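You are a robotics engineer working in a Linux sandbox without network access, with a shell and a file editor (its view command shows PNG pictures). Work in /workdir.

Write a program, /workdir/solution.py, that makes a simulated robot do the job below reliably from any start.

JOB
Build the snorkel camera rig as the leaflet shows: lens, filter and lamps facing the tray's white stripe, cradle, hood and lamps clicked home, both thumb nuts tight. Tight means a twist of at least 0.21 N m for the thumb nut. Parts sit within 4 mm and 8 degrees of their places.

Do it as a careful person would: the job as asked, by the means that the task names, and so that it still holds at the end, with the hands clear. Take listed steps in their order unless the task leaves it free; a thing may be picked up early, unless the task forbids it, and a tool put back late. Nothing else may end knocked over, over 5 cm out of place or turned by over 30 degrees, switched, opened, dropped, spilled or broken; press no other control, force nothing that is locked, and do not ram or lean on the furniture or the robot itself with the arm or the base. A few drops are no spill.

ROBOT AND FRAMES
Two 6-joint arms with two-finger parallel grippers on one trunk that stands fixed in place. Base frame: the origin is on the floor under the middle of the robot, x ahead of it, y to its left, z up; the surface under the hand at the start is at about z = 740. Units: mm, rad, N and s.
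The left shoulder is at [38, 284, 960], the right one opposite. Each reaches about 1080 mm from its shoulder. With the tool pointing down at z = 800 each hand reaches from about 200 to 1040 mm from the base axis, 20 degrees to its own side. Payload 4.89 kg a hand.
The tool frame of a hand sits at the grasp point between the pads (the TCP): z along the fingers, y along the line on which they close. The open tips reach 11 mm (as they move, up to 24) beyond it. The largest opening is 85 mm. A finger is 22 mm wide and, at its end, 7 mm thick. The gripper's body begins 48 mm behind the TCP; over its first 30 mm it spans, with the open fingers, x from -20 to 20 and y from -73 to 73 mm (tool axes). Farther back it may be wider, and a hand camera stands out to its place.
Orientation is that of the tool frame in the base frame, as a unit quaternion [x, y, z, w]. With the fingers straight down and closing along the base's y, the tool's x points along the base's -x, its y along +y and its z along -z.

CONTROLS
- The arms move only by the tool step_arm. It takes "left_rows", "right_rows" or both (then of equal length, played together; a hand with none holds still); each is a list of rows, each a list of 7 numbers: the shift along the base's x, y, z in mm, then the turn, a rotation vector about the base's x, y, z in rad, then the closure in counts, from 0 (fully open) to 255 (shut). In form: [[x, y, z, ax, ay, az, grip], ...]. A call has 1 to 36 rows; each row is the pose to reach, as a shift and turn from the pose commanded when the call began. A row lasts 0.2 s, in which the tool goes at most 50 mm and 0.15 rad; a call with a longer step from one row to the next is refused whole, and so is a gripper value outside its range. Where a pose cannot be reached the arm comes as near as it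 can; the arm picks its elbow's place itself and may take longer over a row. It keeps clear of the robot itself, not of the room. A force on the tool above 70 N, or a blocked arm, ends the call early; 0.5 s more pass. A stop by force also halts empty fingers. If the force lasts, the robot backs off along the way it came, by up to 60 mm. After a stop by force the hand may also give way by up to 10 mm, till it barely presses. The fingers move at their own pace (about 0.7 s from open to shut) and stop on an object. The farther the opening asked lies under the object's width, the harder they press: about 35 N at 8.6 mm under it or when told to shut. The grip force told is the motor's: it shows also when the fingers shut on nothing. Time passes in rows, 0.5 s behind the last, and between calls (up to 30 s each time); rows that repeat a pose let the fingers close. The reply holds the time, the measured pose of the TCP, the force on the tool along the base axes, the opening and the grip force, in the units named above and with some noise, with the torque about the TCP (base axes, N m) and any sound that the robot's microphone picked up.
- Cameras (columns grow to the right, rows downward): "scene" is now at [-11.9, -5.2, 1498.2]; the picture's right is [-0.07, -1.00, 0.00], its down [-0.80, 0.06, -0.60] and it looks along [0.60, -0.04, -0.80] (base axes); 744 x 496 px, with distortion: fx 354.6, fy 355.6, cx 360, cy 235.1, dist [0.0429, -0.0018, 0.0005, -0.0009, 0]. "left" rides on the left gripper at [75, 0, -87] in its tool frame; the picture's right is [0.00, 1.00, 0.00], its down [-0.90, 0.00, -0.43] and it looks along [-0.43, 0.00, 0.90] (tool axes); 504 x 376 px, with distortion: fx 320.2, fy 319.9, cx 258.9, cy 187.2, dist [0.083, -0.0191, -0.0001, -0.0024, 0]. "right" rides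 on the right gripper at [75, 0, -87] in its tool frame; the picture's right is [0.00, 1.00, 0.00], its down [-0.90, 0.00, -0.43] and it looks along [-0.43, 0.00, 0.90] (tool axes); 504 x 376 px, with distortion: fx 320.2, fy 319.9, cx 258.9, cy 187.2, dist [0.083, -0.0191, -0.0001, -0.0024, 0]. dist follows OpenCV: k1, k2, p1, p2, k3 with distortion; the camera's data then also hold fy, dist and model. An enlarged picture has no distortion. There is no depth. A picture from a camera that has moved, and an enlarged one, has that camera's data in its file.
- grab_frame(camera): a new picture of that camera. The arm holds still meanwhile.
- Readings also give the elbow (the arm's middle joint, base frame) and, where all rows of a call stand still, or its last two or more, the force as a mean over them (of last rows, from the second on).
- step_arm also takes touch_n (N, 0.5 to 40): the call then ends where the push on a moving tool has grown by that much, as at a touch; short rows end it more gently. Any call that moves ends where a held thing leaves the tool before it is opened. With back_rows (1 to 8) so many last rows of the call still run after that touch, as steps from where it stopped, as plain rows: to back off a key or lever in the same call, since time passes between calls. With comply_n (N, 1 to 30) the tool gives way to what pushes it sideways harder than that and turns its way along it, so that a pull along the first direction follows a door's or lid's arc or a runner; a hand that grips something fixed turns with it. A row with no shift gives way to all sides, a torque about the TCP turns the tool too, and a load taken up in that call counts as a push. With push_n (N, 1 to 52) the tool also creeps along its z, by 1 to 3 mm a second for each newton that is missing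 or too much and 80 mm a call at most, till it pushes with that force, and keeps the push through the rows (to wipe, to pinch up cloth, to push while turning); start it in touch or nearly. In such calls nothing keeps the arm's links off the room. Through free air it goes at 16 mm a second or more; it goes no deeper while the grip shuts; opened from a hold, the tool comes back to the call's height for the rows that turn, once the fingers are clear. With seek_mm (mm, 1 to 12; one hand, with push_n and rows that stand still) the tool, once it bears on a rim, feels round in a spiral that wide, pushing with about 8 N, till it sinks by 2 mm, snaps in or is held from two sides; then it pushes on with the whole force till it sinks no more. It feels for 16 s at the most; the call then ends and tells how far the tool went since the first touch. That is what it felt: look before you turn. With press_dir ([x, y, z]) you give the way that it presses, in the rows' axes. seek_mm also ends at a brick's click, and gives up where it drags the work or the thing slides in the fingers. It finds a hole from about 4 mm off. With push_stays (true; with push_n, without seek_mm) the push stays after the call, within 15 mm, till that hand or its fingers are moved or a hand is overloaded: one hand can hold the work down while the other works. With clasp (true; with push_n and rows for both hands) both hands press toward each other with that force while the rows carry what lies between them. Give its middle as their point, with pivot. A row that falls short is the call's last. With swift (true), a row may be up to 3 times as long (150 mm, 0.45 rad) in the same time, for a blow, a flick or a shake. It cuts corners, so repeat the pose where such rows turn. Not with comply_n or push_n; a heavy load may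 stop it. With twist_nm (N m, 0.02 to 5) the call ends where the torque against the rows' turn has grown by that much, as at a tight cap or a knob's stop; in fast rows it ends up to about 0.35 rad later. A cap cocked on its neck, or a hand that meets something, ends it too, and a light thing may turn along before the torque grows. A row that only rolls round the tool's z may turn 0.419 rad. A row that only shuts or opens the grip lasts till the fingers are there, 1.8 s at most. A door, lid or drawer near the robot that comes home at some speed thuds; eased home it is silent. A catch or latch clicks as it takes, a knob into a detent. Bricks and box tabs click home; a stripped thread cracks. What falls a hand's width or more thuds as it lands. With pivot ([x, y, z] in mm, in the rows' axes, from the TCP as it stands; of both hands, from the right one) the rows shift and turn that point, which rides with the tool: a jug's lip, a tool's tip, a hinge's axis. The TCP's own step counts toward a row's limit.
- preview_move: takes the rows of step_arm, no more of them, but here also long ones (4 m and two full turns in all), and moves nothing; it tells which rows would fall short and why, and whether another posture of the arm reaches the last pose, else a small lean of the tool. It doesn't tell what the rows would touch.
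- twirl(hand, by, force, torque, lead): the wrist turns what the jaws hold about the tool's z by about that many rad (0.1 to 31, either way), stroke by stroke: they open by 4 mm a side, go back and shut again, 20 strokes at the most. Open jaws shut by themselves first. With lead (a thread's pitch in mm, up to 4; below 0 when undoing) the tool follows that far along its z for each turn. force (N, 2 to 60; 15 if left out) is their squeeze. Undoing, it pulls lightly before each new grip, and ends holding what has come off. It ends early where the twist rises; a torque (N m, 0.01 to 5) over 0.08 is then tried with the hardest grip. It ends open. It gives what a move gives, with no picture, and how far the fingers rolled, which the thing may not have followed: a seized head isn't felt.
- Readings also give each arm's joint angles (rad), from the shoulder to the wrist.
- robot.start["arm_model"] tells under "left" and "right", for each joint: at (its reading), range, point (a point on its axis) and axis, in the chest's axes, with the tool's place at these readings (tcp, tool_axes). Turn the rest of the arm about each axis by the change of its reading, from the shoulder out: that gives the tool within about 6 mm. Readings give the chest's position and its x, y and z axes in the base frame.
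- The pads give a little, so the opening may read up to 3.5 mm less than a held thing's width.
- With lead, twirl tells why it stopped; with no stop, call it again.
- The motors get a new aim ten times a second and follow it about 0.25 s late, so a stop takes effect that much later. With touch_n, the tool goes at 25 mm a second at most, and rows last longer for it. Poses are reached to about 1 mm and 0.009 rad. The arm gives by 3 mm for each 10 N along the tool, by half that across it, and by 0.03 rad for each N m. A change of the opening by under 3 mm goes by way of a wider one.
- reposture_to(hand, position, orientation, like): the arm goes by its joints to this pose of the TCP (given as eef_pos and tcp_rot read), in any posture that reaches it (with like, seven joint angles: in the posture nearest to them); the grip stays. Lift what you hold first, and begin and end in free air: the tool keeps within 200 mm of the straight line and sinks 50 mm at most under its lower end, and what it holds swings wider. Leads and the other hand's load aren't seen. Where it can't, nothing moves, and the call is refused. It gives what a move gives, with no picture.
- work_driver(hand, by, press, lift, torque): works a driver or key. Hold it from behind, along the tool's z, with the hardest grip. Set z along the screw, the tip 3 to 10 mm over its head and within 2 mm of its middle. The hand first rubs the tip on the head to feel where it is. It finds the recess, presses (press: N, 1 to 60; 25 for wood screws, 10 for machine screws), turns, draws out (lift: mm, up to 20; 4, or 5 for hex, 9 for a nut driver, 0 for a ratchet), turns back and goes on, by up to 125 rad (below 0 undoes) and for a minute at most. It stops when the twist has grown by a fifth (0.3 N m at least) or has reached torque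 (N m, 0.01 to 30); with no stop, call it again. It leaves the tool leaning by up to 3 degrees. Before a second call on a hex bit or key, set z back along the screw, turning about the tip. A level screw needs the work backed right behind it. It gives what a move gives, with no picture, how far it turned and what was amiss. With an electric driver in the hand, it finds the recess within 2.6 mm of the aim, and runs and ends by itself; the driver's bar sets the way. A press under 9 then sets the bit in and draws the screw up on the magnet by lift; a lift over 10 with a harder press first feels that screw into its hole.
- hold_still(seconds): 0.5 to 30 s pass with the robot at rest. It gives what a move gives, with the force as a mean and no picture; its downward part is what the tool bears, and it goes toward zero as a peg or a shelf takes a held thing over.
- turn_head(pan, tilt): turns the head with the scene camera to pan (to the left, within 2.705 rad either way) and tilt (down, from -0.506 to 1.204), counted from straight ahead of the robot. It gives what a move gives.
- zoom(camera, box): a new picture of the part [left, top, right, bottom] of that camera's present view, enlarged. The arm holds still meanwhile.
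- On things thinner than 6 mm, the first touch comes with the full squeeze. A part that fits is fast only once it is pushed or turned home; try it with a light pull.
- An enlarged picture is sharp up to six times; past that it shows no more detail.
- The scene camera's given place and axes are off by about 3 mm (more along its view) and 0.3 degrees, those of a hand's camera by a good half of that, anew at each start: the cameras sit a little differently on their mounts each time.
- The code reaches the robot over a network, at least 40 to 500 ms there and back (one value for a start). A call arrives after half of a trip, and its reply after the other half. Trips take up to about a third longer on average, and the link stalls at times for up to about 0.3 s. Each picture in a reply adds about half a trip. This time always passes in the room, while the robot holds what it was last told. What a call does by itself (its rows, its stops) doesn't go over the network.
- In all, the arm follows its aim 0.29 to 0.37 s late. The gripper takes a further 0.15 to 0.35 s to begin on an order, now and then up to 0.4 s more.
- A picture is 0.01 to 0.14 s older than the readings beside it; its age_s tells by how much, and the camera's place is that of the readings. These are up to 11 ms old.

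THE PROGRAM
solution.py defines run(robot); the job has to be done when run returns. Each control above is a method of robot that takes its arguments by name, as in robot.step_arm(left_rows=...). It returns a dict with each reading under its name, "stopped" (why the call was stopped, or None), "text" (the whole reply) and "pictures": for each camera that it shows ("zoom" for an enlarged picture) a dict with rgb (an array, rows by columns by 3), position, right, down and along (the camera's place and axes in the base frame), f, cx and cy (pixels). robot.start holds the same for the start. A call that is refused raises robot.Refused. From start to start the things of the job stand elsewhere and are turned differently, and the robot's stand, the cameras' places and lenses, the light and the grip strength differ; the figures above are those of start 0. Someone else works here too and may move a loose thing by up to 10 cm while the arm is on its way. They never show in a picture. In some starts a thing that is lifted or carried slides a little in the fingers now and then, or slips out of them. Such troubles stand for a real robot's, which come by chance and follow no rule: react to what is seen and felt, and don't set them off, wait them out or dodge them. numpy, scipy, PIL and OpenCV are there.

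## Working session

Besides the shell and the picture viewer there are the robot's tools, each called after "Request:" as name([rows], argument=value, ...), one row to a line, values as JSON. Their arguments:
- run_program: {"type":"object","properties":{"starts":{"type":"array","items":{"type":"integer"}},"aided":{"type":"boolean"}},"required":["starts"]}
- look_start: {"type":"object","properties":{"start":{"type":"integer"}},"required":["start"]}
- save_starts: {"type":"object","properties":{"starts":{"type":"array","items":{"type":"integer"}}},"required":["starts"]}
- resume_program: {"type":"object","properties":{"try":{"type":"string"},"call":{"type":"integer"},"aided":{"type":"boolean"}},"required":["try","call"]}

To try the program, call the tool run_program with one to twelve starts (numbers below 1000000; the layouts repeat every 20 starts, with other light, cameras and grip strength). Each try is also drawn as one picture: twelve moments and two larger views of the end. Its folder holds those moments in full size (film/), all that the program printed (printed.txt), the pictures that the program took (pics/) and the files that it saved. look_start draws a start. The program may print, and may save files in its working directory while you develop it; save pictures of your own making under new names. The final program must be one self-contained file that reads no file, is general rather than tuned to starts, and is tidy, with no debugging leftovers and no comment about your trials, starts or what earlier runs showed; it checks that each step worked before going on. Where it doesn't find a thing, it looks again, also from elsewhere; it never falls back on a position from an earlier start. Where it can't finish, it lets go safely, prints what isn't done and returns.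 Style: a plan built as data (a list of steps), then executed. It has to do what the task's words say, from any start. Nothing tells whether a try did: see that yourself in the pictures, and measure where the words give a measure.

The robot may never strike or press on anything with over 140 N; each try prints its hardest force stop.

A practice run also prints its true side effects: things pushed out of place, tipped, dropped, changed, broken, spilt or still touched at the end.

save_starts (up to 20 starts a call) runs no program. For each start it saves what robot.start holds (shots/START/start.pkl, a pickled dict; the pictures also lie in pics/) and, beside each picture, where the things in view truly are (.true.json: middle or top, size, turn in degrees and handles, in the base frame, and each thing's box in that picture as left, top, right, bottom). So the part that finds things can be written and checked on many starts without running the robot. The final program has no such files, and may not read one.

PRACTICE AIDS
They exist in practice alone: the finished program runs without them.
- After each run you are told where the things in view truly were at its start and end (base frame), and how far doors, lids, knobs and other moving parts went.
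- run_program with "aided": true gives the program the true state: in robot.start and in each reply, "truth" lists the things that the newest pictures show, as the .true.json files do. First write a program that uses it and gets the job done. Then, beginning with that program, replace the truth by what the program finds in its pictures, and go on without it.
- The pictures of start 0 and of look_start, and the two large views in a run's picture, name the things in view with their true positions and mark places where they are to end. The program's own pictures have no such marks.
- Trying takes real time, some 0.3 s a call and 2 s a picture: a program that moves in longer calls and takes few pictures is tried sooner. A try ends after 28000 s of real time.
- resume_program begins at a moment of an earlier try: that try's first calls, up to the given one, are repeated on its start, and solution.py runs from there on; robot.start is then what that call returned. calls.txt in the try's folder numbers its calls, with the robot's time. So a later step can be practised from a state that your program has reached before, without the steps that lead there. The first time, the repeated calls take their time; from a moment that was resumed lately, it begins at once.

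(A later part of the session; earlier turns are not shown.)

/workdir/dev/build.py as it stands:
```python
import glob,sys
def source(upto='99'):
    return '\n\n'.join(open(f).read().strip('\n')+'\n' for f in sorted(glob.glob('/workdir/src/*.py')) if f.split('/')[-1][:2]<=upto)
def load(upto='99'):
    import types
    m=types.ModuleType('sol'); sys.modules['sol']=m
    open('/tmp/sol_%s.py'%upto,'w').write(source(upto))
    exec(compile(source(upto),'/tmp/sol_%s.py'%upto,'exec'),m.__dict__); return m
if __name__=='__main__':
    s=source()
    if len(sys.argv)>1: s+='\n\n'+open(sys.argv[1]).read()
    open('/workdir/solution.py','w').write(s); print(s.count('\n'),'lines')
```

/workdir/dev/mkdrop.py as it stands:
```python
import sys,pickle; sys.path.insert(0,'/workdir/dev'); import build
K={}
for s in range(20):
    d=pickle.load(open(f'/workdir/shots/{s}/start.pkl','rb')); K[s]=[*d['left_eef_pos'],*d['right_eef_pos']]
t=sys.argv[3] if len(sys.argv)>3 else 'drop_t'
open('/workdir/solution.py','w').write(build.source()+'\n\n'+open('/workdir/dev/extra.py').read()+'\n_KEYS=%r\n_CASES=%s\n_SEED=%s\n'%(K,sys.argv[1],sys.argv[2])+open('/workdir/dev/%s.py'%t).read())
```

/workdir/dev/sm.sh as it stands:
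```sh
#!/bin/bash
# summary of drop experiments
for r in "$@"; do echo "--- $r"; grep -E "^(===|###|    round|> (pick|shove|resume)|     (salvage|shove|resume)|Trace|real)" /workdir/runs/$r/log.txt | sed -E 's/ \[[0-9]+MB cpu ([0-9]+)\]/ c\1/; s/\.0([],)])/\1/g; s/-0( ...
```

```bash
cd /workdir && cat src/60_sight.py src/20_parts.py
```

```text
# ----------------------------------------------------------------------------
# Looking
# ----------------------------------------------------------------------------

LEVEL_MOVE = np.array([1, 1, 0, 0, 0, 0.02])
SLIDE = frame((0, 0, 0), Z, X, Y)   # the pads' plane, as the xy-plane of a frame in the tool
MOUNT_DOUBT = [2, 2, 2, 0.004, 0.004, 0.004]
POSTURE_DOUBT = [0.3, 0.3, 0.3, 0.0015, 0.0015, 0.0015]    # how far an arm stands off its readings


class Sight:
    def __init__(self, link, world, hands):
        self.link, self.world, self.hands = link, world, hands
        self.scene_mount = np.eye(4)
        self.table_colour = {}

    def colours(self, camera, view, others, wholly=True):
        """The view's colours, less the pixels of the robot and of these other things."""
        view.blockers = [(thing.shape, thing.place) for thing in others]
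        uv = grid(*[np.linspace(0, n - 1, 40) for n in view.size])
        points = view.at_height(uv, self.world.level)
        bare = (self.world.inland(points) > 10) & ~view.blocked(points)
        if bare.sum() > 150 or camera not in self.table_colour:
            self.table_colour[camera] = np.median(np.log(sample(view.rgb, uv[bare] if bare.any() else uv) + 12), 0)
        colours = Colours(view, self.table_colour[camera])
        for shape, T in view.fixtures + view.blockers:
            colours.cover(shape, T, wholly)
        return colours

    def search(self, colours, thing, shape):
        """Where a thing stands, anywhere on the table in this view; None if it doesn't show."""
        if thing is self.world.leaflet:
            foot = colours.foot_of_print(self.world.level)
            facing = pose(foot, -np.pi / 2 * Z) @ pose(-shape.low[1] * Y)
            return best(colours.judge(shape, [trace(colours.view, shape, facing, 70, 0.5)]))
        turn = 0 if thing.kind in ROUND else np.pi
        judged = []
        for spot in colours.spots(shape, self.world.level + shape.middle[2], 4 if turn else 8):
            T = pose((*spot[:2], self.world.level))
            if self.world.inland(T[None, :3, 3])[0] > -10:
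                judged += colours.judge(shape, colours.guesses(shape, T, max(12, 0.6 * shape.radius), turn))
        return best(judged)

    def survey(self):
        """Finds all that stands on the table with the scene camera; gives its view."""
        world = self.world
        for hand in self.hands:
            hand.park()
        self.link.call("turn_head", pan=0.0, tilt=0.92)
        quarters = itertools.product([(-0.8, 0.02), (-0.02, 0.8)], [(-0.55, 0.0), (-0.04, 0.51)])
        view = View(stitch([self.link.zoom("scene", *zip(*quarter)) for quarter in quarters]), self.scene_mount)
        colours = self.colours("scene", view, [])
        for hand in self.hands:
            posture = Posture(hand.side, hand.place)
            colours.open[view.shadow(posture.shoulder + posture.limbs)] = 0
        rim = colours.rim_of_table()
        world.outline = ConvexHull(view.at_height(rim, world.level)[:, :2]).equations
        table = cv2.fillConvexPoly(np.zeros_like(colours.open), rim, 1)

        shapes = {thing: world.whole(thing) for thing in world.carried_by(None)}
        before = {thing: thing.place for thing in shapes}
        for stayed in (True, False, False):
            for thing, shape in list(shapes.items()):
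                if not stayed:
                    thing.put(self.search(colours, thing, shape))
                    thing.studied = thing.upset = False
                elif thing.place is not None and not thing.upset:
                    thing.put(best(colours.judge(shape, [thing.place])))
                if thing.place is not None:
                    colours.cover(shape, thing.place)
                    view.blockers.append((shapes.pop(thing), thing.place))
                    if thing.leads or thing.upset:
                        thing.question()
                if thing is world.leaflet and (thing.place is not None or not stayed):
                    colours.open &= table
        for thing, shape in shapes.items():
            thing.leads = (*colours.spots(shape, world.level + 15, 3), *thing.leads)
            thing.put(before[thing])
            thing.question()
        for thing in (world.leaflet, world.tray, world.stand):
            if thing in shapes:
                self.find_standing(thing)
        return view

    def sweep(self, thing):
        """Gives the colours of views of the hands' cameras, all over the table."""
        targets = grid(np.arange(340, 1100, 230.0), np.arange(-690, 700, 230.0), [self.world.level])
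        targets = targets[self.world.inland(targets) > -80]
        for target in sorted(targets, key=lambda target: (target[1] > 0, target[0], abs(target[1]))):
            hand = self.nearer_hand(pose(target))
            if self.face(hand, target, 460, Posture(hand.side, tool_pose(target, 0)).swing, -0.1):
                yield self.colours(hand.side, hand.look(), self.world.known(thing, *self.world.carried_by(thing)))

    def find_standing(self, thing):
        """Looks all over the table for the leaflet, the tray or the stand."""
        places = (self.search(colours, thing, self.world.whole(thing)) for colours in self.sweep(thing))
        thing.put(next((place for place in places if place is not None), thing.place))
        thing.leads = ()
        if thing.place is None:
            raise Trouble(f"no {thing.kind} is to be seen")

    def find_part(self, part):
        """Looks for a part that may lie anyhow: by its leads, then all over the table."""
        more = (spot for colours in self.sweep(part) for spot in colours.spots(part.shape, self.world.level + 15, 1))
        tried = []
        for lead in itertools.chain(part.leads, more):
            if self.world.inland(lead[None])[0] > -100 and all(norm(lead - other) > 50 for other in tried):
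                tried.append(lead)
                if self.inspect(part, lead):
                    part.leads = ()
                    return
        raise Trouble(f"no {part.kind} is to be seen")

    def inspect(self, part, target):
        """Looks for a part round the target, from three sides; tells whether it is there."""
        world, shape, hand = self.world, part.shape, self.nearer_hand(pose(target))
        hand.opening, swing = 85.0, Posture(hand.side, tool_pose(target, 0)).swing
        seen = [self.colours(hand.side, hand.look(), world.known(part), wholly=False) for turn in (-1.7, 0, 1.7)
                if self.face(hand, target, 230 + shape.radius, swing + turn, -0.05)]
        place = any_pose(seen, part.kind, world.level, [] if part.place is None else [part.place]) if len(seen) > 1 else None
        if place is None:
            return False
        if part.kind in REVERSIBLE and place[2, 2] < 0:
            place = shape.turned(place, np.pi * X)
        part.put(place)
        part.studied, part.upset = False, place[2, 2] < 0.9999 or abs(place[2, 3] - world.level) > 0.1
        for slot in world.slots(part):
            if distance_moved(shape, slot, place) < 9:
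                part.put(slot, world.stand)
                part.upset = False
        return True

    def face(self, hand, target, distance, yaw, tilt=0.0):
        """Takes a hand's camera to where it faces the target; tells whether there is such a place."""
        goal = hand.space.vantage(target, distance, yaw, tilt, *hand.bulk)
        if goal is not None:
            self.make_way(hand)
            hand.travel(goal)
        return goal is not None

    def make_way(self, hand):
        for other in self.hands:
            if other is not hand:
                other.park()

    def locate(self, hand, thing, turn=0.2):
        """Finds a thing on the table in a new view of the hand's camera; gives that view."""
        view, shape = hand.look(), self.world.whole(thing)
        colours = self.colours(hand.side, view, self.world.known(thing, *self.world.carried_by(thing)))
        turn = 0 if thing.kind in ROUND else turn
        place = best(colours.judge(shape, [thing.place]) + colours.judge(shape, colours.guesses(shape, thing.place, 20, turn)))
        if place is None:
            place, thing.studied = self.search(colours, thing, shape), False
        if place is None:
            raise Trouble(f"the {thing.kind} is not where it was")
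        thing.put(settle([view], shape, place, LEVEL_MOVE, (0.6, 0.35))[0])
        return view

    def locate_part(self, hand, part):
        """The same for a part, which may be in the stand or lie anyhow."""
        if part.upset:
            self.confirm(hand, part, 8)
            return
        view = self.locate(hand, part.carrier or part)
        if part.carrier:
            view.blockers = [(thing.shape, thing.place) for thing in self.world.known(part)]
            part.put(settle([view], part.shape, part.place, LEVEL_MOVE / 2, (1.2, 0.7, 0.4))[0], part.carrier)

    def confirm(self, hand, thing, tolerance=3):
        """Makes sure that a thing has stayed where it was found."""
        place, found = self.refit(hand.look(), thing, LEVEL_MOVE, (1.2, 0.7, 0.4))
        if found < 0.35 or distance_moved(thing.shape, place, thing.place) > tolerance:
            raise Trouble(f"the {thing.kind} has moved")
        thing.put(place)

    def study(self, part):
        """Looks at a part's front or back, which tells for sure which way it faces."""
        hand = self.nearer_hand(part.place)
        swing = Posture(hand.side, tool_pose(part.place[:3, 3], 0)).swing
        yaw = swing + wrap(2 * (heading(part.place) + np.pi / 2 - swing)) / 2
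        if self.face(hand, apply(part.place, part.shape.middle), 230, yaw, -0.3):
            self.locate(hand, part, np.pi)
        part.studied = True

    def nearer_hand(self, T):
        return min(self.hands, key=lambda hand: abs(T[1, 3] - 420 * SIDES[hand.side]))

    def gauge(self, hand):
        """Finds how a hand's camera sits, from its fingers and the tray seen from all round; gives the tray's pose."""
        tray, views = self.world.tray, []
        for yaw, tilt, distance in ((-1.9, 0.1, 280), (0, -0.35, 330), (1.9, 0.1, 280)):
            swing = Posture(hand.side, tool_pose(tray.place[:3, 3], 0)).swing
            if self.face(hand, tray.place[:3, 3] + 50 * Z, distance, swing + yaw, tilt):
                views.append(self.locate(hand, tray, 0.1))
        fingers, pads = hand.look(), {side: pad(hand.width, side) for side in (-1, 1)}
        fingers.fixtures = []

        def unpack(x):
            return pose(x[:3], x[3:6]), tray.place @ pose(x[6:9], x[9] * Z)

        def sightings(x):
            mount, place = unpack(x)
            return ([(view, tray.shape, inverse(view.told @ mount @ pose(*error)) @ place)
                     for view, error in zip(views, x[11:].reshape(-1, 2, 3))]
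                    + 3 * [(fingers, pads[side], inverse(LENS_MOUNT @ mount) @ pose(side * x[10] * Y)) for side in pads])

        x, found = fit(sightings, MOUNT_DOUBT + [3, 3, 2, 0.02, 0.15] + POSTURE_DOUBT * len(views), (3.5, 2.5, 1.6, 1, 0.6, 0.4, 0.3))
        if found < 0.35:
            raise Trouble(f"the views of the {hand.side} camera don't agree")
        hand.mount, place = unpack(x)
        return place

    def calibrate(self, scene):
        """Brings the three cameras and both arms into one frame."""
        world, tray = self.world, self.world.tray
        first, places = tray.place, [self.gauge(hand) for hand in self.hands]
        place = np.mean(places, 0)
        place = pose(place[:3, 3], heading(place) * Z)
        for hand, seen in zip(self.hands, places):
            hand.offset = (place - seen)[:3, 3]
        error = (place - first)[:3, 3] * (norm((place - first)[:3, 3]) < 25 or Z)
        self.scene_mount = inverse(scene.told) @ shifted(scene.camera, error)
        for thing in world.carried_by(None):
            if thing.place is not None:
                thing.put(shifted(thing.place, error))
        tray.put(place)
        world.level, tray.doubt = place[2, 3], 0

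    def refit(self, view, thing, sigma, spreads):
        """A known thing's pose as this view shows it, and the share of its edges found."""
        view.blockers = [(other.shape, other.place) for other in self.world.known(thing) if other.kind != "hood"]
        about = pose(apply(thing.place, thing.shape.middle)) if thing.upset else None
        return settle([view], thing.shape, thing.place, sigma, spreads, about)

    def measure_tray(self, hand):
        """Finds the tray anew from above; gives the view."""
        tray = self.world.tray
        now = np.arctan2(*hand.place[1::-1, 1]) - np.pi / 2
        if not self.face(hand, tray.place[:3, 3] + 70 * Z, 310, now + wrap(2 * (heading(tray.place) + np.pi / 2 - now)) / 2):
            raise Trouble("the tray can't be looked at")
        view = hand.look()
        place, found = self.refit(view, tray, 3 * LEVEL_MOVE, (2.5, 1.6, 1.0, 0.6, 0.4))
        if found < 0.5:
            view = self.locate(hand, tray)
            place, found = self.refit(view, tray, LEVEL_MOVE, (1.0, 0.6, 0.4))
        tray.put(place)
        return view

    def aim(self, hand, holder):
        """The tray's pose as a hand sees it from over a seat, or that which the seat's holder implies; None if it has moved."""
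        view, tray = hand.look(), self.world.tray
        place, found = self.refit(view, tray, (0.6, 0.6, 0.4, 0, 0, 0.003), (1.6, 1.0, 0.6, 0.4))
        if found < 0.3:
            return None
        if holder:
            seen, found = self.refit(view, holder, (0.7, 0.7, 0, 0, 0, 0.01), (1.2, 0.8, 0.5, 0.35))
            if found > 0.4:
                return seen @ inverse(holder.local)
        return place

    def shows(self, view, part):
        place, found = self.refit(view, part, (1, 1, 1, 0, 0, 0.02), (1.6, 1.0, 0.6))
        return found > 0.3 and distance_moved(part.shape, place, part.place) < 4

    def is_seated(self, hand, part):
        """Whether a part shows at its place on the tray, from above or else from nearer by."""
        if self.shows(self.measure_tray(hand), part):
            return True
        for turn in (0, np.pi):
            yaw = heading(part.place) + np.pi / 2 + turn
            if self.face(hand, apply(part.place, part.shape.middle), 220, yaw, -0.1) and self.shows(hand.look(), part):
                return True
        return False

    def measure_hold(self, hand):
        """Finds how the held part sits between the fingers; tells whether it showed."""
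        part = hand.held
        view = hand.look(apply(part.place, part.shape.corners))
        pads = hand.place @ SLIDE
        loose, firm = (5, 5, 0.7, 0.03, 0.03, 0.15), (0.4, 0.3, 0.2, 0.005, 0.005, 0.005)
        starts = [part.place] + self.colours(hand.side, view, []).guesses(part.shape, part.place, 18, 0.6, pads)
        slipped = [settle([view], part.shape, T, loose, (1.6, 0.9, 0.5, 0.3), pads) for T in starts]
        stayed = settle([view], part.shape, part.place, firm, (0.9, 0.5, 0.3), pads)
        place, found = max([stayed] + slipped, key=lambda option: option[1] - min(0.03 * distance_moved(part.shape, option[0], part.place), 0.12))
        if found > 0.3:
            part.put(place, hand)
        return found > 0.3
# ----------------------------------------------------------------------------
# The things. Each has its origin under its middle, z up and its front at -y.
# ----------------------------------------------------------------------------

POST_X, POST_TOP, DECK = 118.0, 164.0, 14.0
RAIL_X = -6.45


def ring(paint, radius, height, bevel, bore):
    return Shape(disc(paint, radius, (0, height), bevel=(bevel, bevel)), disc(paint, bore, (0, height), hollow=True))


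SHAPES = {
    "leaflet": Shape(
        Solid(np.array([(x, y + back, z) for x in both(210) for y, z in ((-98, 6), (50.5, 263)) for back in (0, 4)]), "paper"),
        Solid(np.array([(x, y, z) for x in both(150) for y, z in ((-92, 0), (100, 0), (40, 220))]), "dark"),
        block("white", both(209), (-92, 100), (0, 4))),
    "tray": Shape(
        block("blue", both(144.2), both(40.95), (2, DECK + 0.2), 14.9),
        block("white", both(125), (-40.8, -33.1), (DECK - 1, DECK + 0.3)),
        block("dark", both(21.6), both(10.55), (DECK, 18.8)),
        *[disc("steel", 3.93, (DECK, POST_TOP), (x, 0), bevel=(0, 1)) for x in both(POST_X)]),
    "cradle": Shape(
        block("dark", both(45.8), both(24.1), (0, 10), 1),
        block("white", both(30), (-24.5, -23), (2, 8.5)),
        block("dark", both(40.8), both(19.8), (10, 24), 4.2),
        block("dark", (-37.15, 24.15), both(16.65), (10.2, 24), hollow=True),
        block("dark", (27.2, 37.4), both(16.65), (10.2, 24), hollow=True)),
    "camera": Shape(
        block("dark", both(29.4), both(15.3), (0, 13.9), 1.5, (1.5, 1.5), soft=True),
        block("white", both(29.2), (-10.4, 15.4), (2, 41.8), 3.1, (0, 3.1), soft=True),
        block("dark", both(25), (15, 15.6), (3, 37)),
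        disc("dark", 11.9, (-14.5, -10.4), (0, 28), axis=1),
        disc("red", 5, (41, 42.8), (-16.05, 2.55))),
    "insert": Shape(block("mint", both(4), both(15.6), (0, 40.2), 2, (2, 2), soft=True)),
    "hood": Shape(
        block("glass", both(44.5), both(23.6), (0, 47), 3.4),
        block("glass", both(44.7), both(23.8), (47, 48.7)),
        block("dark", both(23.2, RAIL_X), (-31, -23.8), (2, 42)),
        block("dark", both(20.65, RAIL_X), (-29, -23.7), (5, 42), hollow=True),
        block("dark", both(16.2, RAIL_X), (-31, -23.6), (5, 42), hollow=True),
        block("dark", (8.25, 35.7), both(6.8), (48.7, 61.8), 1, (0, 1), soft=True)),
    "filter": Shape(
        block("red", both(19.5), both(1.5), (0.3, 39.5)),
        block("red", both(17), both(1.55), (3, 39.5)),
        block("red", both(19.5), both(1.5), (39.5, 58))),
    "stand": Shape(block("wood", both(35.9), both(39.9), (0, 17.9), 4)),
    "weight": ring("brass", 21, 12, 1, 4.7),
    "grip": ring("dark", 14.5, 72, 2.1, 4.6),
    "bar": Shape(
        block("blue", both(138), both(14), (0, 10)),
        *[disc("blue", 5.1, (0, 10), (x, 0), hollow=True) for x in both(POST_X)]),
    "float": ring("orange", 26, 28, 3.8, 4.75),
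    "nut": ring("steel", 15, 14, 1, 4.5),
    "lamp": Shape(
        disc("dark", 10.5, (0, 13.5)),
        block("yellow", both(17.8), both(21), (13.5, 43), 5.5, (5.5, 5.5), soft=True),
        disc("dark", 13, (-24.8, -21), (0, 28.3), axis=1),
        disc("white", 10.8, (-25, -24), (0, 28.3), axis=1),
        disc("dark", 4.9, (42, 43.9), (0, 10))),
}
SLOTS = {"filter": pose((0, -24.1, 6)), "insert": pose((0, 15.8, 6))}    # in the stand
ROUND = ("weight", "grip", "float", "nut")
REVERSIBLE = (*ROUND, "bar", "insert")      # these have no top or bottom
ALL_ROUND = np.radians(np.arange(0, 360, 15))
SAME = {"bar": (0, np.pi), **dict.fromkeys(ROUND, ALL_ROUND)}   # the turns about z that leave a part as it was
```

```bash
cd /workdir && export OMP_NUM_THREADS=1 OPENBLAS_NUM_THREADS=1 && time python dev/fake.py "[0,1]" q 2>&1 | tail -12; python dev/mkdrop.py "{12:[('hood',(.9,0)),('bar',3.0),('filter',(.5,.3))], 13:[('cradle',[(0,1,0),(2,0,0)]),('hood',(0.3,0.9)),('bar',(0.2,0.7))], 7:[('cradle',3.0),('hood',[(1,0,0)]),('insert',(.3,.2))], 8:[('cradle',(.8,.3)),('hood',(-.6,.5)),('lamp',(.5,.5))]}" 1
```

```text
0  | sim 929 s, 303 calls, cpu 44 s
1  | sim 937 s, 311 calls, cpu 44 s
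real	1m28.526s
user	1m27.861s
sys	0m0.204s
```

Request:
run_program(starts=[12,13,7,8], aided=true)

```text
start 12: the program ran to its end; ended at 872 s after 335 calls; force stops 0; side effects: none; picture: runs/028_start12/film.png
truly, at the start (base frame, mm): camera tray middle [505.0, -2.0, 822.0], turned 6.0 degrees; snorkel camera middle [695.0, -66.0, 761.0], turned 87.0 degrees; anti-fog insert middle [673.0, 132.0, 766.0], turned -90.0 degrees; dive filter middle [634.0, 132.0, 775.0], turned -90.0 degrees; bridge bar middle [753.0, 2.0, 745.0], turned 92.0 degrees; trim weight middle [464.0, -402.0, 746.0], turned -12.0 degrees; hand grip middle [476.0, -171.0, 776.0], turned 22.0 degrees; foam float middle [595.0, -185.0, 754.0], turned 4.0 degrees; trim weight middle [688.0, -148.0, 746.0], turned 23.0 degrees; hand grip middle [699.0, -567.0, 776.0], turned 122.0 degrees; foam float middle [730.0, -234.0, 754.0], turned 160.0 degrees; housing cradle middle [455.0, 141.0, 752.0], turned 67.0 degrees; housing hood middle [646.0, 325.0, 771.0], turned 118.0 degrees; thumb nut middle [387.0, -458.0, 747.0], turned 139.0 degrees; dive lamp middle [617.0, -400.0, 761.0], turned -174.0 degrees; thumb nut middle [696.0, -423.0, 747.0], turned 101.0 degrees
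truly, at the end (base frame, mm): camera tray middle [505.0, -2.0, 822.0], turned 6.0 degrees; snorkel camera middle [695.0, -66.0, 761.0], turned 87.0 degrees; anti-fog insert middle [693.0, 355.0, 766.0], turned -107.0 degrees; dive filter middle [656.0, 364.0, 775.0], turned -107.0 degrees; bridge bar middle [740.0, 151.0, 745.0], turned 180.0 degrees; trim weight middle [464.0, -402.0, 746.0], turned -12.0 degrees; hand grip middle [476.0, -171.0, 776.0], turned 22.0 degrees; foam float middle [595.0, -185.0, 754.0], turned 4.0 degrees; trim weight middle [688.0, -148.0, 746.0], turned 23.0 degrees; hand grip middle [699.0, -567.0, 776.0], turned 122.0 degrees; foam float middle [730.0, -234.0, 754.0], turned 160.0 degrees; housing cradle middle [455.0, 141.0, 752.0], turned 67.0 degrees; housing hood middle [469.0, 331.0, 771.0], turned 44.0 degrees; thumb nut middle [387.0, -458.0, 747.0], turned 139.0 degrees; dive lamp middle [617.0, -400.0, 761.0], turned -174.0 degrees; thumb nut middle [696.0, -423.0, 747.0], turned 101.0 degrees
hood ok after 2
bar ok after 5
filter ok after 3

start 13: the program ran to its end; ended at 383 s after 154 calls; force stops 0; side effects: none; picture: runs/028_start13/film.png
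truly, at the start (base frame, mm): camera tray middle [669.0, 10.0, 822.0], turned -90.0 degrees; snorkel camera middle [449.0, 235.0, 761.0], turned 152.0 degrees; anti-fog insert middle [818.0, 282.0, 766.0], turned -101.0 degrees; dive filter middle [781.0, 289.0, 775.0], turned -101.0 degrees; bridge bar middle [819.0, 41.0, 745.0], turned 92.0 degrees; trim weight middle [440.0, -154.0, 746.0], turned 19.0 degrees; hand grip middle [649.0, -202.0, 776.0], turned 154.0 degrees; foam float middle [731.0, -204.0, 754.0], turned 142.0 degrees; trim weight middle [826.0, -237.0, 746.0], turned -35.0 degrees; hand grip middle [702.0, -393.0, 776.0], turned -141.0 degrees; foam float middle [529.0, -30.0, 754.0], turned -177.0 degrees; housing cradle middle [809.0, 407.0, 752.0], turned 170.0 degrees; housing hood middle [606.0, 242.0, 771.0], turned -151.0 degrees; thumb nut middle [816.0, -151.0, 747.0], turned 46.0 degrees; dive lamp middle [965.0, -327.0, 761.0], turned 68.0 degrees; thumb nut middle [529.0, -247.0, 747.0], turned 67.0 degrees
truly, at the end (base frame, mm): camera tray middle [669.0, 10.0, 822.0], turned -90.0 degrees; snorkel camera middle [449.0, 235.0, 761.0], turned 152.0 degrees; anti-fog insert middle [818.0, 282.0, 766.0], turned -101.0 degrees; dive filter middle [781.0, 289.0, 775.0], turned -101.0 degrees; bridge bar middle [518.0, -423.0, 745.0], turned 178.0 degrees; trim weight middle [440.0, -154.0, 746.0], turned 19.0 degrees; hand grip middle [649.0, -202.0, 776.0], turned 154.0 degrees; foam float middle [731.0, -204.0, 754.0], turned 142.0 degrees; trim weight middle [826.0, -237.0, 746.0], turned -35.0 degrees; hand grip middle [702.0, -393.0, 776.0], turned -141.0 degrees; foam float middle [535.0, 32.0, 754.0], turned -160.0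 degrees; housing cradle middle [808.0, 404.0, 752.0], turned 167.0 degrees; housing hood middle [530.0, 151.0, 771.0], turned 45.0 degrees; thumb nut middle [816.0, -151.0, 747.0], turned 46.0 degrees; dive lamp middle [965.0, -327.0, 761.0], turned 68.0 degrees; thumb nut middle [529.0, -247.0, 747.0], turned 67.0 degrees
cradle EXC Trouble('the cradle is no longer in the left hand')
hood ok after 2
bar ok after 0

start 7: the program ran to its end; ended at 403 s after 132 calls; force stops 0; side effects: none; picture: runs/028_start7/film.png
truly, at the start (base frame, mm): camera tray middle [548.0, -54.0, 822.0], turned 9.0 degrees; snorkel camera middle [407.0, 172.0, 761.0], turned -158.0 degrees; anti-fog insert middle [709.0, 316.0, 766.0], turned -83.0 degrees; dive filter middle [671.0, 311.0, 775.0], turned -83.0 degrees; bridge bar middle [806.0, 30.0, 745.0], turned -99.0 degrees; trim weight middle [436.0, -195.0, 746.0], turned -158.0 degrees; hand grip middle [513.0, -239.0, 776.0], turned -16.0 degrees; foam float middle [597.0, -200.0, 754.0], turned -169.0 degrees; trim weight middle [749.0, -256.0, 746.0], turned -62.0 degrees; hand grip middle [874.0, -306.0, 776.0], turned -61.0 degrees; foam float middle [697.0, -375.0, 754.0], turned -101.0 degrees; housing cradle middle [597.0, 82.0, 752.0], turned -62.0 degrees; housing hood middle [560.0, 298.0, 771.0], turned -15.0 degrees; thumb nut middle [660.0, -202.0, 747.0], turned 170.0 degrees; dive lamp middle [777.0, -457.0, 761.0], turned 80.0 degrees; thumb nut middle [685.0, -257.0, 747.0], turned 141.0 degrees
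truly, at the end (base frame, mm): camera tray middle [548.0, -54.0, 822.0], turned 9.0 degrees; snorkel camera middle [407.0, 172.0, 761.0], turned -158.0 degrees; anti-fog insert middle [589.0, 60.0, 760.0], turned 46.0 degrees; dive filter middle [670.0, 311.0, 775.0], turned -83.0 degrees; bridge bar middle [806.0, 30.0, 745.0], turned -99.0 degrees; trim weight middle [436.0, -195.0, 746.0], turned -158.0 degrees; hand grip middle [513.0, -239.0, 776.0], turned -16.0 degrees; foam float middle [597.0, -200.0, 754.0], turned -169.0 degrees; trim weight middle [749.0, -256.0, 746.0], turned -62.0 degrees; hand grip middle [874.0, -306.0, 776.0], turned -61.0 degrees; foam float middle [697.0, -375.0, 754.0], turned -101.0 degrees; housing cradle middle [557.0, -127.0, 752.0], turned 9.0 degrees; housing hood middle [560.0, 298.0, 771.0], turned -15.0 degrees; thumb nut middle [660.0, -202.0, 747.0], turned 170.0 degrees; dive lamp middle [777.0, -457.0, 761.0], turned 80.0 degrees; thumb nut middle [685.0, -257.0, 747.0], turned 141.0 degrees
cradle ok after 2
hood EXC AssertionError()
insert ok after 1

start 8: the program ran to its end; ended at 688 s after 244 calls; force stops 0; side effects: none; picture: runs/028_start8/film.png
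truly, at the start (base frame, mm): camera tray middle [719.0, 60.0, 822.0], turned -90.0 degrees; snorkel camera middle [678.0, 288.0, 761.0], turned 102.0 degrees; anti-fog insert middle [718.0, 384.0, 766.0], turned -101.0 degrees; dive filter middle [681.0, 391.0, 775.0], turned -101.0 degrees; bridge bar middle [844.0, 124.0, 745.0], turned -90.0 degrees; trim weight middle [675.0, -140.0, 746.0], turned -103.0 degrees; hand grip middle [873.0, -332.0, 776.0], turned -179.0 degrees; foam float middle [816.0, -419.0, 754.0], turned 40.0 degrees; trim weight middle [616.0, -21.0, 746.0], turned -113.0 degrees; hand grip middle [762.0, -247.0, 776.0], turned 122.0 degrees; foam float middle [512.0, -18.0, 754.0], turned -174.0 degrees; housing cradle middle [552.0, 131.0, 752.0], turned -8.0 degrees; housing hood middle [740.0, 516.0, 771.0], turned 148.0 degrees; thumb nut middle [949.0, -218.0, 747.0], turned 43.0 degrees; dive lamp middle [834.0, -239.0, 761.0], turned 95.0 degrees; thumb nut middle [765.0, -154.0, 747.0], turned -32.0 degrees
truly, at the end (base frame, mm): camera tray middle [719.0, 60.0, 822.0], turned -90.0 degrees; snorkel camera middle [678.0, 288.0, 761.0], turned 102.0 degrees; anti-fog insert middle [718.0, 384.0, 766.0], turned -101.0 degrees; dive filter middle [681.0, 391.0, 775.0], turned -101.0 degrees; bridge bar middle [844.0, 124.0, 745.0], turned -90.0 degrees; trim weight middle [675.0, -140.0, 746.0], turned -103.0 degrees; hand grip middle [873.0, -332.0, 776.0], turned -179.0 degrees; foam float middle [816.0, -419.0, 754.0], turned 40.0 degrees; trim weight middle [616.0, -21.0, 746.0], turned -113.0 degrees; hand grip middle [762.0, -247.0, 776.0], turned 122.0 degrees; foam float middle [536.0, -27.0, 754.0], turned -164.0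 degrees; housing cradle middle [530.0, 241.0, 752.0], turned -90.0 degrees; housing hood middle [470.0, 91.0, 771.0], turned -180.0 degrees; thumb nut middle [949.0, -218.0, 747.0], turned 43.0 degrees; dive lamp middle [834.0, -239.0, 761.0], turned 95.0 degrees; thumb nut middle [765.0, -154.0, 747.0], turned -32.0 degrees
cradle ok after 2
hood ok after 2
lamp ok after 1
```

```bash
cd /workdir; dev/sm.sh 028_start12 028_start13 028_start7 028_start8
```

```text
--- 028_start12
=== drop hood (0.9,0)
> pick hood c38 left tilt 0 effort 0.5 w 47.4
    round [544,317,772] True [529.1,323.1,768.2] up [0,1,0] x [-0.84,-0.53,0] UPSET [([529,324,767],-147,90)]
> pick hood c58 left tilt -30 effort 1.1 w 61.8
     salvage True
    round [470,330,786] True [468.6,329.9,785.5] up [1,0,0] x [0,0,1] UPSET [([469,331,785],-118,90)]
> pick hood c71 left tilt -30 effort 3.5 w 54.6
     salvage True
    round [470,330,772] True [468.8,330.1,771.7] up [0,0,1] x [0.71,0.7,0] home [([469,331,771],44,0)]
=== hood ok after 2
=== drop bar 3.0
> pick bar c89 left tilt 0 effort 1.8 w 28.0
    round [498,55,746] True [497,55.6,745.8] up [0,0,1] x [0.99,0.11,0] home [([497,56,745],-174,0)]
     salvage False
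     salvage False
> shove bar c108
     shove True
    round [615,68,746] True [612.3,66.4,745.8] up [0,0,1] x [0.99,0.1,0] home [([613,67,745],-174,0)]
> pick bar c142 left tilt -0 effort 5.0 w 28.0
     salvage True
    round [680,330,746] True [679.5,373.8,787.7] up [-0.31,0.01,0.95] x [0.01,0.95,-0.31] UPSET [([680,374,788],-90,18)]
> pick bar c159 left tilt -18 effort 1.3 w 28.0
### trouble the fingers met something on their way down to the bar
    round [679,373,788] True [679.8,375.1,787.4] up [-0.31,0.03,0.95] x [0.03,0.95,-0.31] UPSET [([680,376,787],-92,18)]
> pick bar c178 left tilt 18 effort 3.8 w 28.0
     salvage True
    round [740,150,746] True [739.8,150,745.8] up [0,0,1] x [-1,0,0] home [([740,151,745],180,0)]
=== bar ok after 5
=== drop filter (0.5,0.3)
> pick filter c191 left tilt 0 effort 0.9 w 3.0
    round [633,-119,756] True [646.8,-118.7,749.1] up [0.1,-0.98,0.15] x [0.06,-0.99,0.1] UPSET [([647,-118,748],-87,81)]
> pick filter c218 right tilt -8 effort 1.9 w 39.0
     salvage True
    round [620,-90,742] True [619,-92.9,742.4] up [0,-1,0] x [0.71,-0.71,0] UPSET [([619,-93,742],-45,90)]
> pick filter c239 left tilt 0 effort 1.3 w 39.0
     salvage True
    round [560,240,742] True [558.7,239.3,742.4] up [0,-1,0] x [0,-1,0] UPSET [([559,240,742],-90,90)]
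> pick filter c256 left tilt 60 effort 2.3 w 39.0
     salvage True
    round [654,364,776] True [654,364.2,776] up [0,0,1] x [-0.28,-0.96,0] home [([656,364,775],-107,1)]
=== filter ok after 3
--- 028_start13
=== drop cradle [(0,1,0),(2,0,0)]
> pick cradle c39 left tilt -30 effort 2.1 w 48.6
Traceback (most recent call last):
=== cradle EXC Trouble('the cradle is no longer in the left hand')
=== drop hood (0.3,0.9)
> pick hood c48 left tilt 0 effort 0.4 w 47.4
    round [527,-42,755] True [514.5,-41.8,767.5] up [0,0.61,-0.79] x [-0.9,-0.43,0] UPSET [([514,-42,767],-154,142)]
> pick hood c69 right tilt -23 effort 2.5 w 54.6
     salvage True
    round [500,-390,785] True [500.2,-388.6,785] up [1,0,0] x [0,0,1] UPSET [([500,-389,785],-118,90)]
> pick hood c86 left tilt -30 effort 1.2 w 54.6
     salvage True
    round [530,150,771] True [529.7,150.7,771.2] up [0,0,1] x [0.7,0.71,0] home [([530,151,771],45,0)]
=== hood ok after 2
=== drop bar (0.2,0.7)
> pick bar c99 left tilt 0 effort 0.7 w 28.0
    round [518,-422,745] True [518.1,-423,745.3] up [0,0,1] x [-1,0.03,0] home [([518,-423,745],178,0)]
=== bar ok after 0
--- 028_start7
=== drop cradle 3.0
> pick cradle c39 left tilt 0 effort 1.3 w 39.6
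    round [557,-121,753] True [556.6,-120.5,752.9] up [0,0,1] x [0.99,0.16,0] home [([557,-120,752],9,0)]
     salvage False
     salvage False
> shove cradle c59
     shove True
    round [560,-139,753] True [557.3,-127.6,752.9] up [0,0,1] x [0.99,0.16,0] home [([557,-127,752],9,0)]
=== cradle ok after 2
=== drop hood [(1,0,0)]
     salvage False
Traceback (most recent call last):
=== hood EXC AssertionError()
=== drop insert (0.3,0.2)
> pick insert c101 left tilt 0 effort 1.2 w 31.2
    round [589,57,756] True [598.1,58.1,744.9] up [-1,0,0] x [0,0,-1] UPSET [([598,59,744],78,90)]
> pick insert c120 left tilt -30 effort 1.5 w 31.2
     salvage True
    round [590,60,761] True [588.9,58.9,761] up [0,0,1] x [-0.7,-0.72,0] home [([589,60,760],46,0)]
=== insert ok after 1
--- 028_start8
=== drop cradle (0.8,0.3)
> pick cradle c38 left tilt 0 effort 0.4 w 39.6
    round [548,-346,755] True [553.4,-340.4,752.5] up [0,0,-1] x [0.87,0.49,0] UPSET [([554,-341,752],30,180)]
> pick cradle c58 right tilt 45 effort 1.2 w 48.6
     salvage True
    round [530,240,786] True [530.9,240.9,786.3] up [-1,0,0] x [0,0,-1] UPSET [([531,241,786],46,90)]
> pick cradle c75 left tilt -30 effort 1.6 w 48.6
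     salvage True
    round [530,240,752] True [529.5,240.7,752.5] up [0,0,1] x [-0.01,-1,0] home [([530,241,752],-90,0)]
=== cradle ok after 2
=== drop hood (-0.6,0.5)
> pick hood c86 left tilt 0 effort 0.5 w 47.4
    round [496,-64,755] True [484.3,-50.1,766.6] up [0,0.66,-0.75] x [-0.59,0.81,0] UPSET [([484,-51,767],126,141)]
> pick hood c107 right tilt -22 effort 3.2 w 54.6
     salvage True
    round [470,-150,785] True [469.2,-150.7,785.2] up [-1,0,0] x [0,0,-1] UPSET [([469,-151,785],-151,90)]
> pick hood c123 left tilt -30 effort 1.2 w 54.6
     salvage True
    round [470,90,771] True [469.4,90.5,771.4] up [0,0,1] x [-1,-0.01,0] home [([470,91,771],-180,0)]
=== hood ok after 2
=== drop lamp (0.5,0.5)
> pick lamp c137 left tilt 0 effort 0.7 w 35.6
    round [369,-70,755] True [376.5,-71.6,763.5] up [0,-1,0] x [0.05,1,0] UPSET [([834,-239,761],95,0)]
> pick lamp c157 left tilt -30 effort 2.6 w 35.6
     salvage True
    round [440,-60,762] True [440.3,-58.6,762.4] up [0,0,1] x [1,0.01,0] home [([834,-239,761],95,0)]
=== lamp ok after 1
```

```bash
cd /workdir && grep -nE "^    \[\('leaflet" runs/028_start12/log.txt | sed -E 's/\.0([],)])/\1/g' | cut -c1-330; sed -n '/^> shove/,/^> inspect/p' runs/028_start12/log.txt | cut -c1-170 | head -40
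```

```text
4:    [('leaflet', [940, -181, 740, -83]), ('tray', [505, -2, 740, 6]), ('bar', [753, 1, 740, -88]), ('stand', [658, 131, 740, -90]), ('hood', [645, 321, 740, 117]), ('cradle', [456, 140, 740, 66]), ('camera', [695, -67, 740, 87]), ('lamp', [616, -400, 740, -174]), ('lamp', [938, 171, 740, -84]), ('float', [594, -185, 740, 1]), 
70:    [('leaflet', [940, -182, 741, -83]), ('tray', [505, -3, 741, 6]), ('bar', [753, 0, 741, -88]), ('stand', [658, 130, 741, -90]), ('hood', [542, 320, 741, 33]), ('cradle', [456, 140, 741, 66]), ('camera', [694, -68, 741, 87]), ('lamp', [615, -401, 741, -174]), ('lamp', [938, 171, 741, -84]), ('float', [594, -186, 741, 1]), 
200:    [('leaflet', [940, -182, 741, -83]), ('tray', [505, -3, 741, 6]), ('bar', [498, 55, 741, 6]), ('stand', [658, 130, 741, -90]), ('hood', [468, 333, 741, 40]), ('cradle', [456, 140, 741, 66]), ('camera', [694, -68, 741, 87]), ('lamp', [615, -401, 741, -174]), ('lamp', [938, 171, 741, -83]), ('float', [594, -186, 741, -0]),
312:    [('leaflet', [940, -182, 741, -83]), ('tray', [505, -3, 741, 6]), ('bar', [679, 371, 783, 90]), ('stand', [680, 355, 741, -107]), ('hood', [468, 333, 741, 40]), ('cradle', [456, 140, 741, 66]), ('camera', [694, -68, 741, 87]), ('lamp', [615, -401, 741, -174]), ('lamp', [938, 171, 741, -83]), ('float', [594, -186, 741, 1]
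399:    [('leaflet', [940, -182, 741, -83]), ('tray', [505, -3, 741, 6]), ('bar', [740, 148, 741, 180]), ('stand', [680, 354, 741, -107]), ('hood', [468, 333, 741, 40]), ('cradle', [456, 140, 741, 66]), ('camera', [694, -68, 741, 87]), ('lamp', [615, -401, 741, -174]), ('lamp', [938, 171, 741, -83]), ('float', [594, -186, 741, 1
> shove bar [349MB cpu 108]
  136 372s l n16 [399.3, 600.0, 1080.2] F [-1.0, 0.0, 0.0] w 85.1    
  137 374s r n1 [400.5, -599.4, 1078.8] F [-0.0, -0.0, 0.0] w 0.1    
  138 379s r n16 [337.4, 49.0, 938.6] F [0.0, -1.0, -0.0] w 0.1    
  139 380s r n3 [336.9, 44.8, 850.0] F [-1.0, 0.0, -1.0] w 0.1    
  140 384s r n9 [335.6, 48.4, 770.7] F [1.0, 1.0, 1.0] w 0.1  {'touch_n': 7}  
  141 390s r n36 [463.4, 60.2, 768.0] F [0.0, -0.0, 0.0] w 0.1  {'touch_n': 12} TOUCH 
  142 392s r n2 [455.0, 58.9, 766.9] F [-0.0, -0.0, -1.0] w 0.1    
  143 393s r n5 [453.7, 61.1, 858.5] F [0.0, 0.0, -0.0] w 0.1    
     shove True
> find_part bar [349MB cpu 127]
> inspect bar [349MB cpu 127]
```

View /workdir/runs/028_start12/film.png

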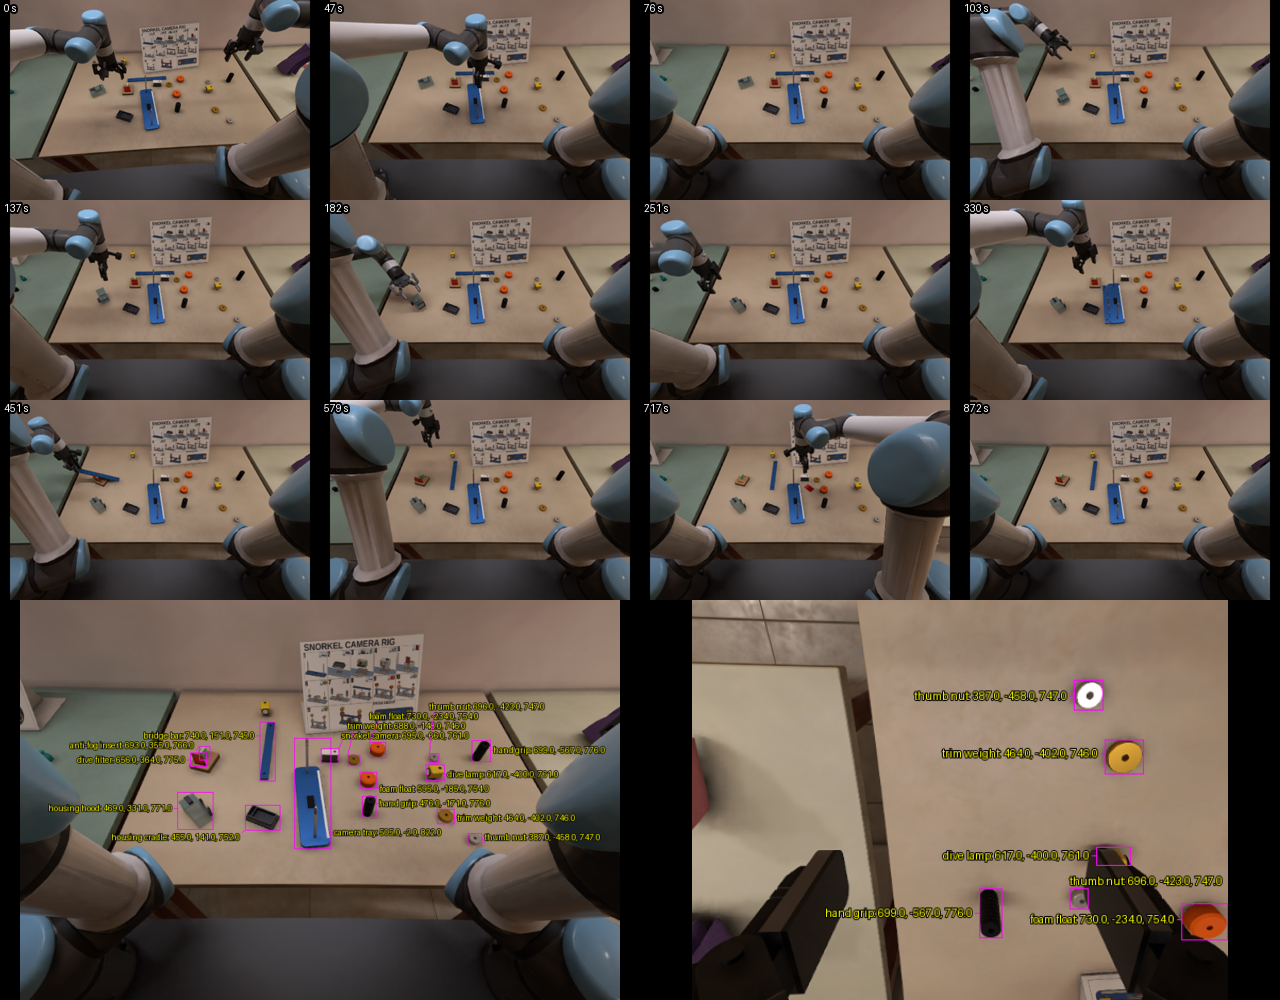

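```bash
cd /workdir && sed -n '245,312p' runs/028_start12/log.txt | sed -E 's/\.0([],)])/\1/g' | cut -c1-190
```

```text
     settle ['bar'] d [-0, -0, -0] [0, 0, 0] share 0.76 s 1.0
    at [611.8, 66.7, 740.8, 5.8]
  153 429s l n2 [722.6, 77.9, 850.6] F [0, 0, -0] w 43.8    
  154 432s l n7 [720.2, 79, 781.4] F [-0, -2, 0] w 43.8  {'touch_n': 7}  
> confirm left bar [349MB cpu 142]
  155 look confirm bias [-0.2, -0.6, -0.1]
     settle ['bar'] d [-0.17, -0.13, -0] [-0, -0, -0] share 0.82 s 1.0
  156 434s l n2 [721.2, 79.1, 764.7] F [-0, 1, -1] w 43.8  {'touch_n': 7}  
  157 435s l n1 [722.2, 77, 765.7] F [-0, 1, -0] w 43.8    
  158 437s l n1 [722.3, 77.1, 765.7] F [0, 1, 0] w 27.9    
> put_away left [349MB cpu 142]
  159 439s l n5 [724.8, 77.7, 855] F [0, 0, -2] w 27.9 bar@[115.37, 56.76, 89.73]   
> set_down left [349MB cpu 143]
  160 442s l n7 [790.1, 329, 855] F [0, -0, -1] w 27.9 bar@[206.98, 309.87, 88.85]   
> measure_hold left [349MB cpu 143]
  161 look measure_hold bias [-0.1, -0.6, -0]
     settle ['bar'] d [39.91, -5.53, -0.62] [-0.003, 0.007, -0.326] share 0.34 s 5
     settle ['bar'] d [33.67, 11.46, 6.97] [0.061, 0.047, -0.275] share 0.45 s 5
     settle ['bar'] d [43.42, 9.76, 4.37] [0.041, 0.025, -0.316] share 0.48 s 5
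     settle ['bar'] d [-0.08, 0.01, -0.08] [-0.001, 0, -0] share 0.18 s 0.4
  162 444s l n2 [811, 331.4, 866.9] F [-1, 0, -1] w 27.9 bar@[206.8, 312.59, 82.95]   
> measure_hold left [349MB cpu 144]
  163 look measure_hold bias [-0, -0.7, 0.1]
     settle ['bar'] d [34.17, 4.46, -4.5] [-0.047, -0.023, -0.328] share 0.54 s 5
     settle ['bar'] d [14.26, 7.47, 4.45] [0.025, 0.042, -0.083] share 0.44 s 5
     settle ['bar'] d [33.32, 6.56, 2.56] [0.014, 0.026, -0.219] share 0.43 s 5
     settle ['bar'] d [-0.09, 0.13, -0.34] [-0.002, 0.002, 0.001] share 0.36 s 0.4
  164 449s l n13 [681.1, 481.6, 858.6] F [-0, -1, -0] w 27.9 bar@[208.78, 312.54, 86.29]   
> measure_hold left [349MB cpu 145]
  165 look measure_hold bias [0.2, -0.4, -0.3]
     settle ['bar'] d [40.02, -20.4, 0.51] [0.005, 0.001, -0.333] share 0.17 s 5
     settle ['bar'] d [56.19, -0.76, -0.92] [-0.006, -0.001, -0.356] share 0.11 s 5
     settle ['bar'] d [65.06, -2.29, 0.33] [0.002, 0.001, -0.489] share 0.25 s 5
     settle ['bar'] d [0.5, -0.14, -0.34] [-0.002, 0.001, -0.002] share 0.15 s 0.4
  166 451s l n2 [679.3, 480.7, 858.4] F [0, -0, 0] w 27.9 bar@[208.69, 311.66, 86.07]   
  167 455s l n22 [679.4, 481.1, 773.7] F [1, 1, 0] w 27.9 bar@[207.53, 312.22, 1.15] {'touch_n': 5} TOUCH 
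  168 457s l n1 [679.4, 481.1, 773.7] F [0, -0, -0] w 35.7    
  169 459s l n5 [680.6, 481.8, 853] F [-0, 0, 1] w 35.7    
     salvage True
> find_part bar [349MB cpu 146]
> inspect bar [349MB cpu 146]
  170 463s l n18 [684.2, 437.2, 959.2] F [-1, 0, 0] w 85.0    
  171 465s l n6 [685.3, 425.5, 984.3] F [0, 1, -0] w 85.0    
  172 look inspect bias [0.2, -0.3, -0]
  173 469s l n14 [584, 323.6, 988.8] F [0, 0, 0] w 85.0    
  174 look inspect bias [0.2, -0.5, -0.2]
  175 474s l n14 [700.8, 236.8, 985.1] F [0, 0, 1] w 85.0    
  176 look inspect bias [0.2, -0.7, -0]
    round [680, 330, 746] True [679.5, 373.8, 787.7] up [-0.31, 0.01, 0.95] x [0.01, 0.95, -0.31] UPSET [([680, 374, 788], -90, 18)]
> salvage bar [349MB cpu 156]
> pick bar [349MB cpu 159] left tilt -18 effort 1.3 w 28.0
  177 491s l n18 [684.6, 339, 916.5] F [-1, 1, 0] w 44.6    
  178 493s l n8 [681.6, 379.4, 891.3] F [1, 0, -0] w 44.6    
> confirm left bar [349MB cpu 159]
  179 look confirm bias [-0.2, -0.8, 0]
     settle ['bar'] d [-0.22, -0.76, 0] [0, 0, 0.001] share 0.82 s 1.0
  180 495s l n2 [680, 378.5, 889.5] F [0, -1, 0] w 44.6    
  181 496s l n3 [681.5, 378.7, 868] F [-0, 0, 0] w 44.6  {'touch_n': 7}  
> confirm left bar [349MB cpu 160]
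  182 look confirm bias [0, -0.5, 0]
     settle ['bar'] d [-0.01, -0.11, 0] [-0, 0, -0] share 0.83 s 1.0
  183 499s l n7 [680.6, 378.7, 827.2] F [-0, -1, 0] w 44.6  {'touch_n': 7} TOUCH 
### trouble the fingers met something on their way down to the bar
> recover [349MB cpu 160]
  184 501s l n3 [680.6, 379.4, 858] F [1, 0, -0] w 44.6    
> survey [349MB cpu 160]
  185 504s l n13 [397.7, 599, 1079.3] F [0, 0, 0] w 44.6    
    [('leaflet', [940, -182, 741, -83]), ('tray', [505, -3, 741, 6]), ('bar', [679, 371, 783, 90]), ('stand', [680, 355, 741, -107]), ('hood', [468, 333, 741, 40]), ('cradle', [456, 140, 741
```

```bash
cd /workdir && sed -n '/^=== drop cradle/,/^=== cradle/p' runs/028_start13/log.txt | sed -E 's/\.0([],)])/\1/g' | cut -c1-190 | grep -v "^  File\|^    \(self\|hand\|raise\|return\|try\|_say\)" | head -60
```

```text
=== drop cradle [(0, 1, 0), (2, 0, 0)]
> study cradle [336MB cpu 35]
  23 74s r n18 [399.6, -600.5, 1079.6] F [0, 0, -0] w 85.1    
  24 77s l n13 [796.1, 349.4, 857.8] F [0, -0, 0] w 85.3    
> locate left cradle [336MB cpu 35]
  25 look locate bias [0.6, 0.3, 0.2]
     settle ['cradle'] d [0.03, 0.03, 0] [0, 0, -0.001] share 0.65 s 1.0
    at [809.1, 406.5, 740.3, 169.9]
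> salvage cradle [336MB cpu 36]
> pick cradle [336MB cpu 39] left tilt -30 effort 2.1 w 48.6
  26 84s l n13 [816.8, 406.3, 849.3] F [-0, -0, 1] w 65.1    
> locate left cradle [336MB cpu 39]
  27 look locate bias [0.4, 0.1, 0]
     settle ['cradle'] d [-0.03, -0, 0] [0, 0, -0] share 0.74 s 1.0
    at [808.8, 406.6, 740.3, 169.9]
  28 86s l n2 [816, 405.7, 849.5] F [-0, -0, -0] w 65.1    
  29 89s l n6 [815.8, 406.5, 789.8] F [0, 0, 0] w 65.1  {'touch_n': 7}  
> confirm left cradle [336MB cpu 40]
  30 look confirm bias [0.3, 0.2, -0.2]
     settle ['cradle'] d [0.32, 0.04, 0] [0, 0, 0.001] share 0.71 s 1.0
  31 91s l n3 [815.6, 406.4, 763.8] F [1, -0, 0] w 65.1  {'touch_n': 7}  
  32 92s l n1 [815.7, 406.3, 763.8] F [-0, 1, 0] w 65.1    
  33 94s l n1 [815.8, 406.2, 763.9] F [-0, 1, 0] w 49.0    
> put_away left [336MB cpu 40]
  34 97s l n5 [816, 405.2, 854.1] F [-1, -1, -0] w 0.0 cradle@[-395.65, 140.07, 90.2]  stopped in row 5 (left hand): the held thing left the tool; the commanded pose is now the measured one 
Traceback (most recent call last):
<run_path>.Trouble: the cradle is no longer in the left hand

=== cradle EXC Trouble('the cradle is no longer in the left hand')
```

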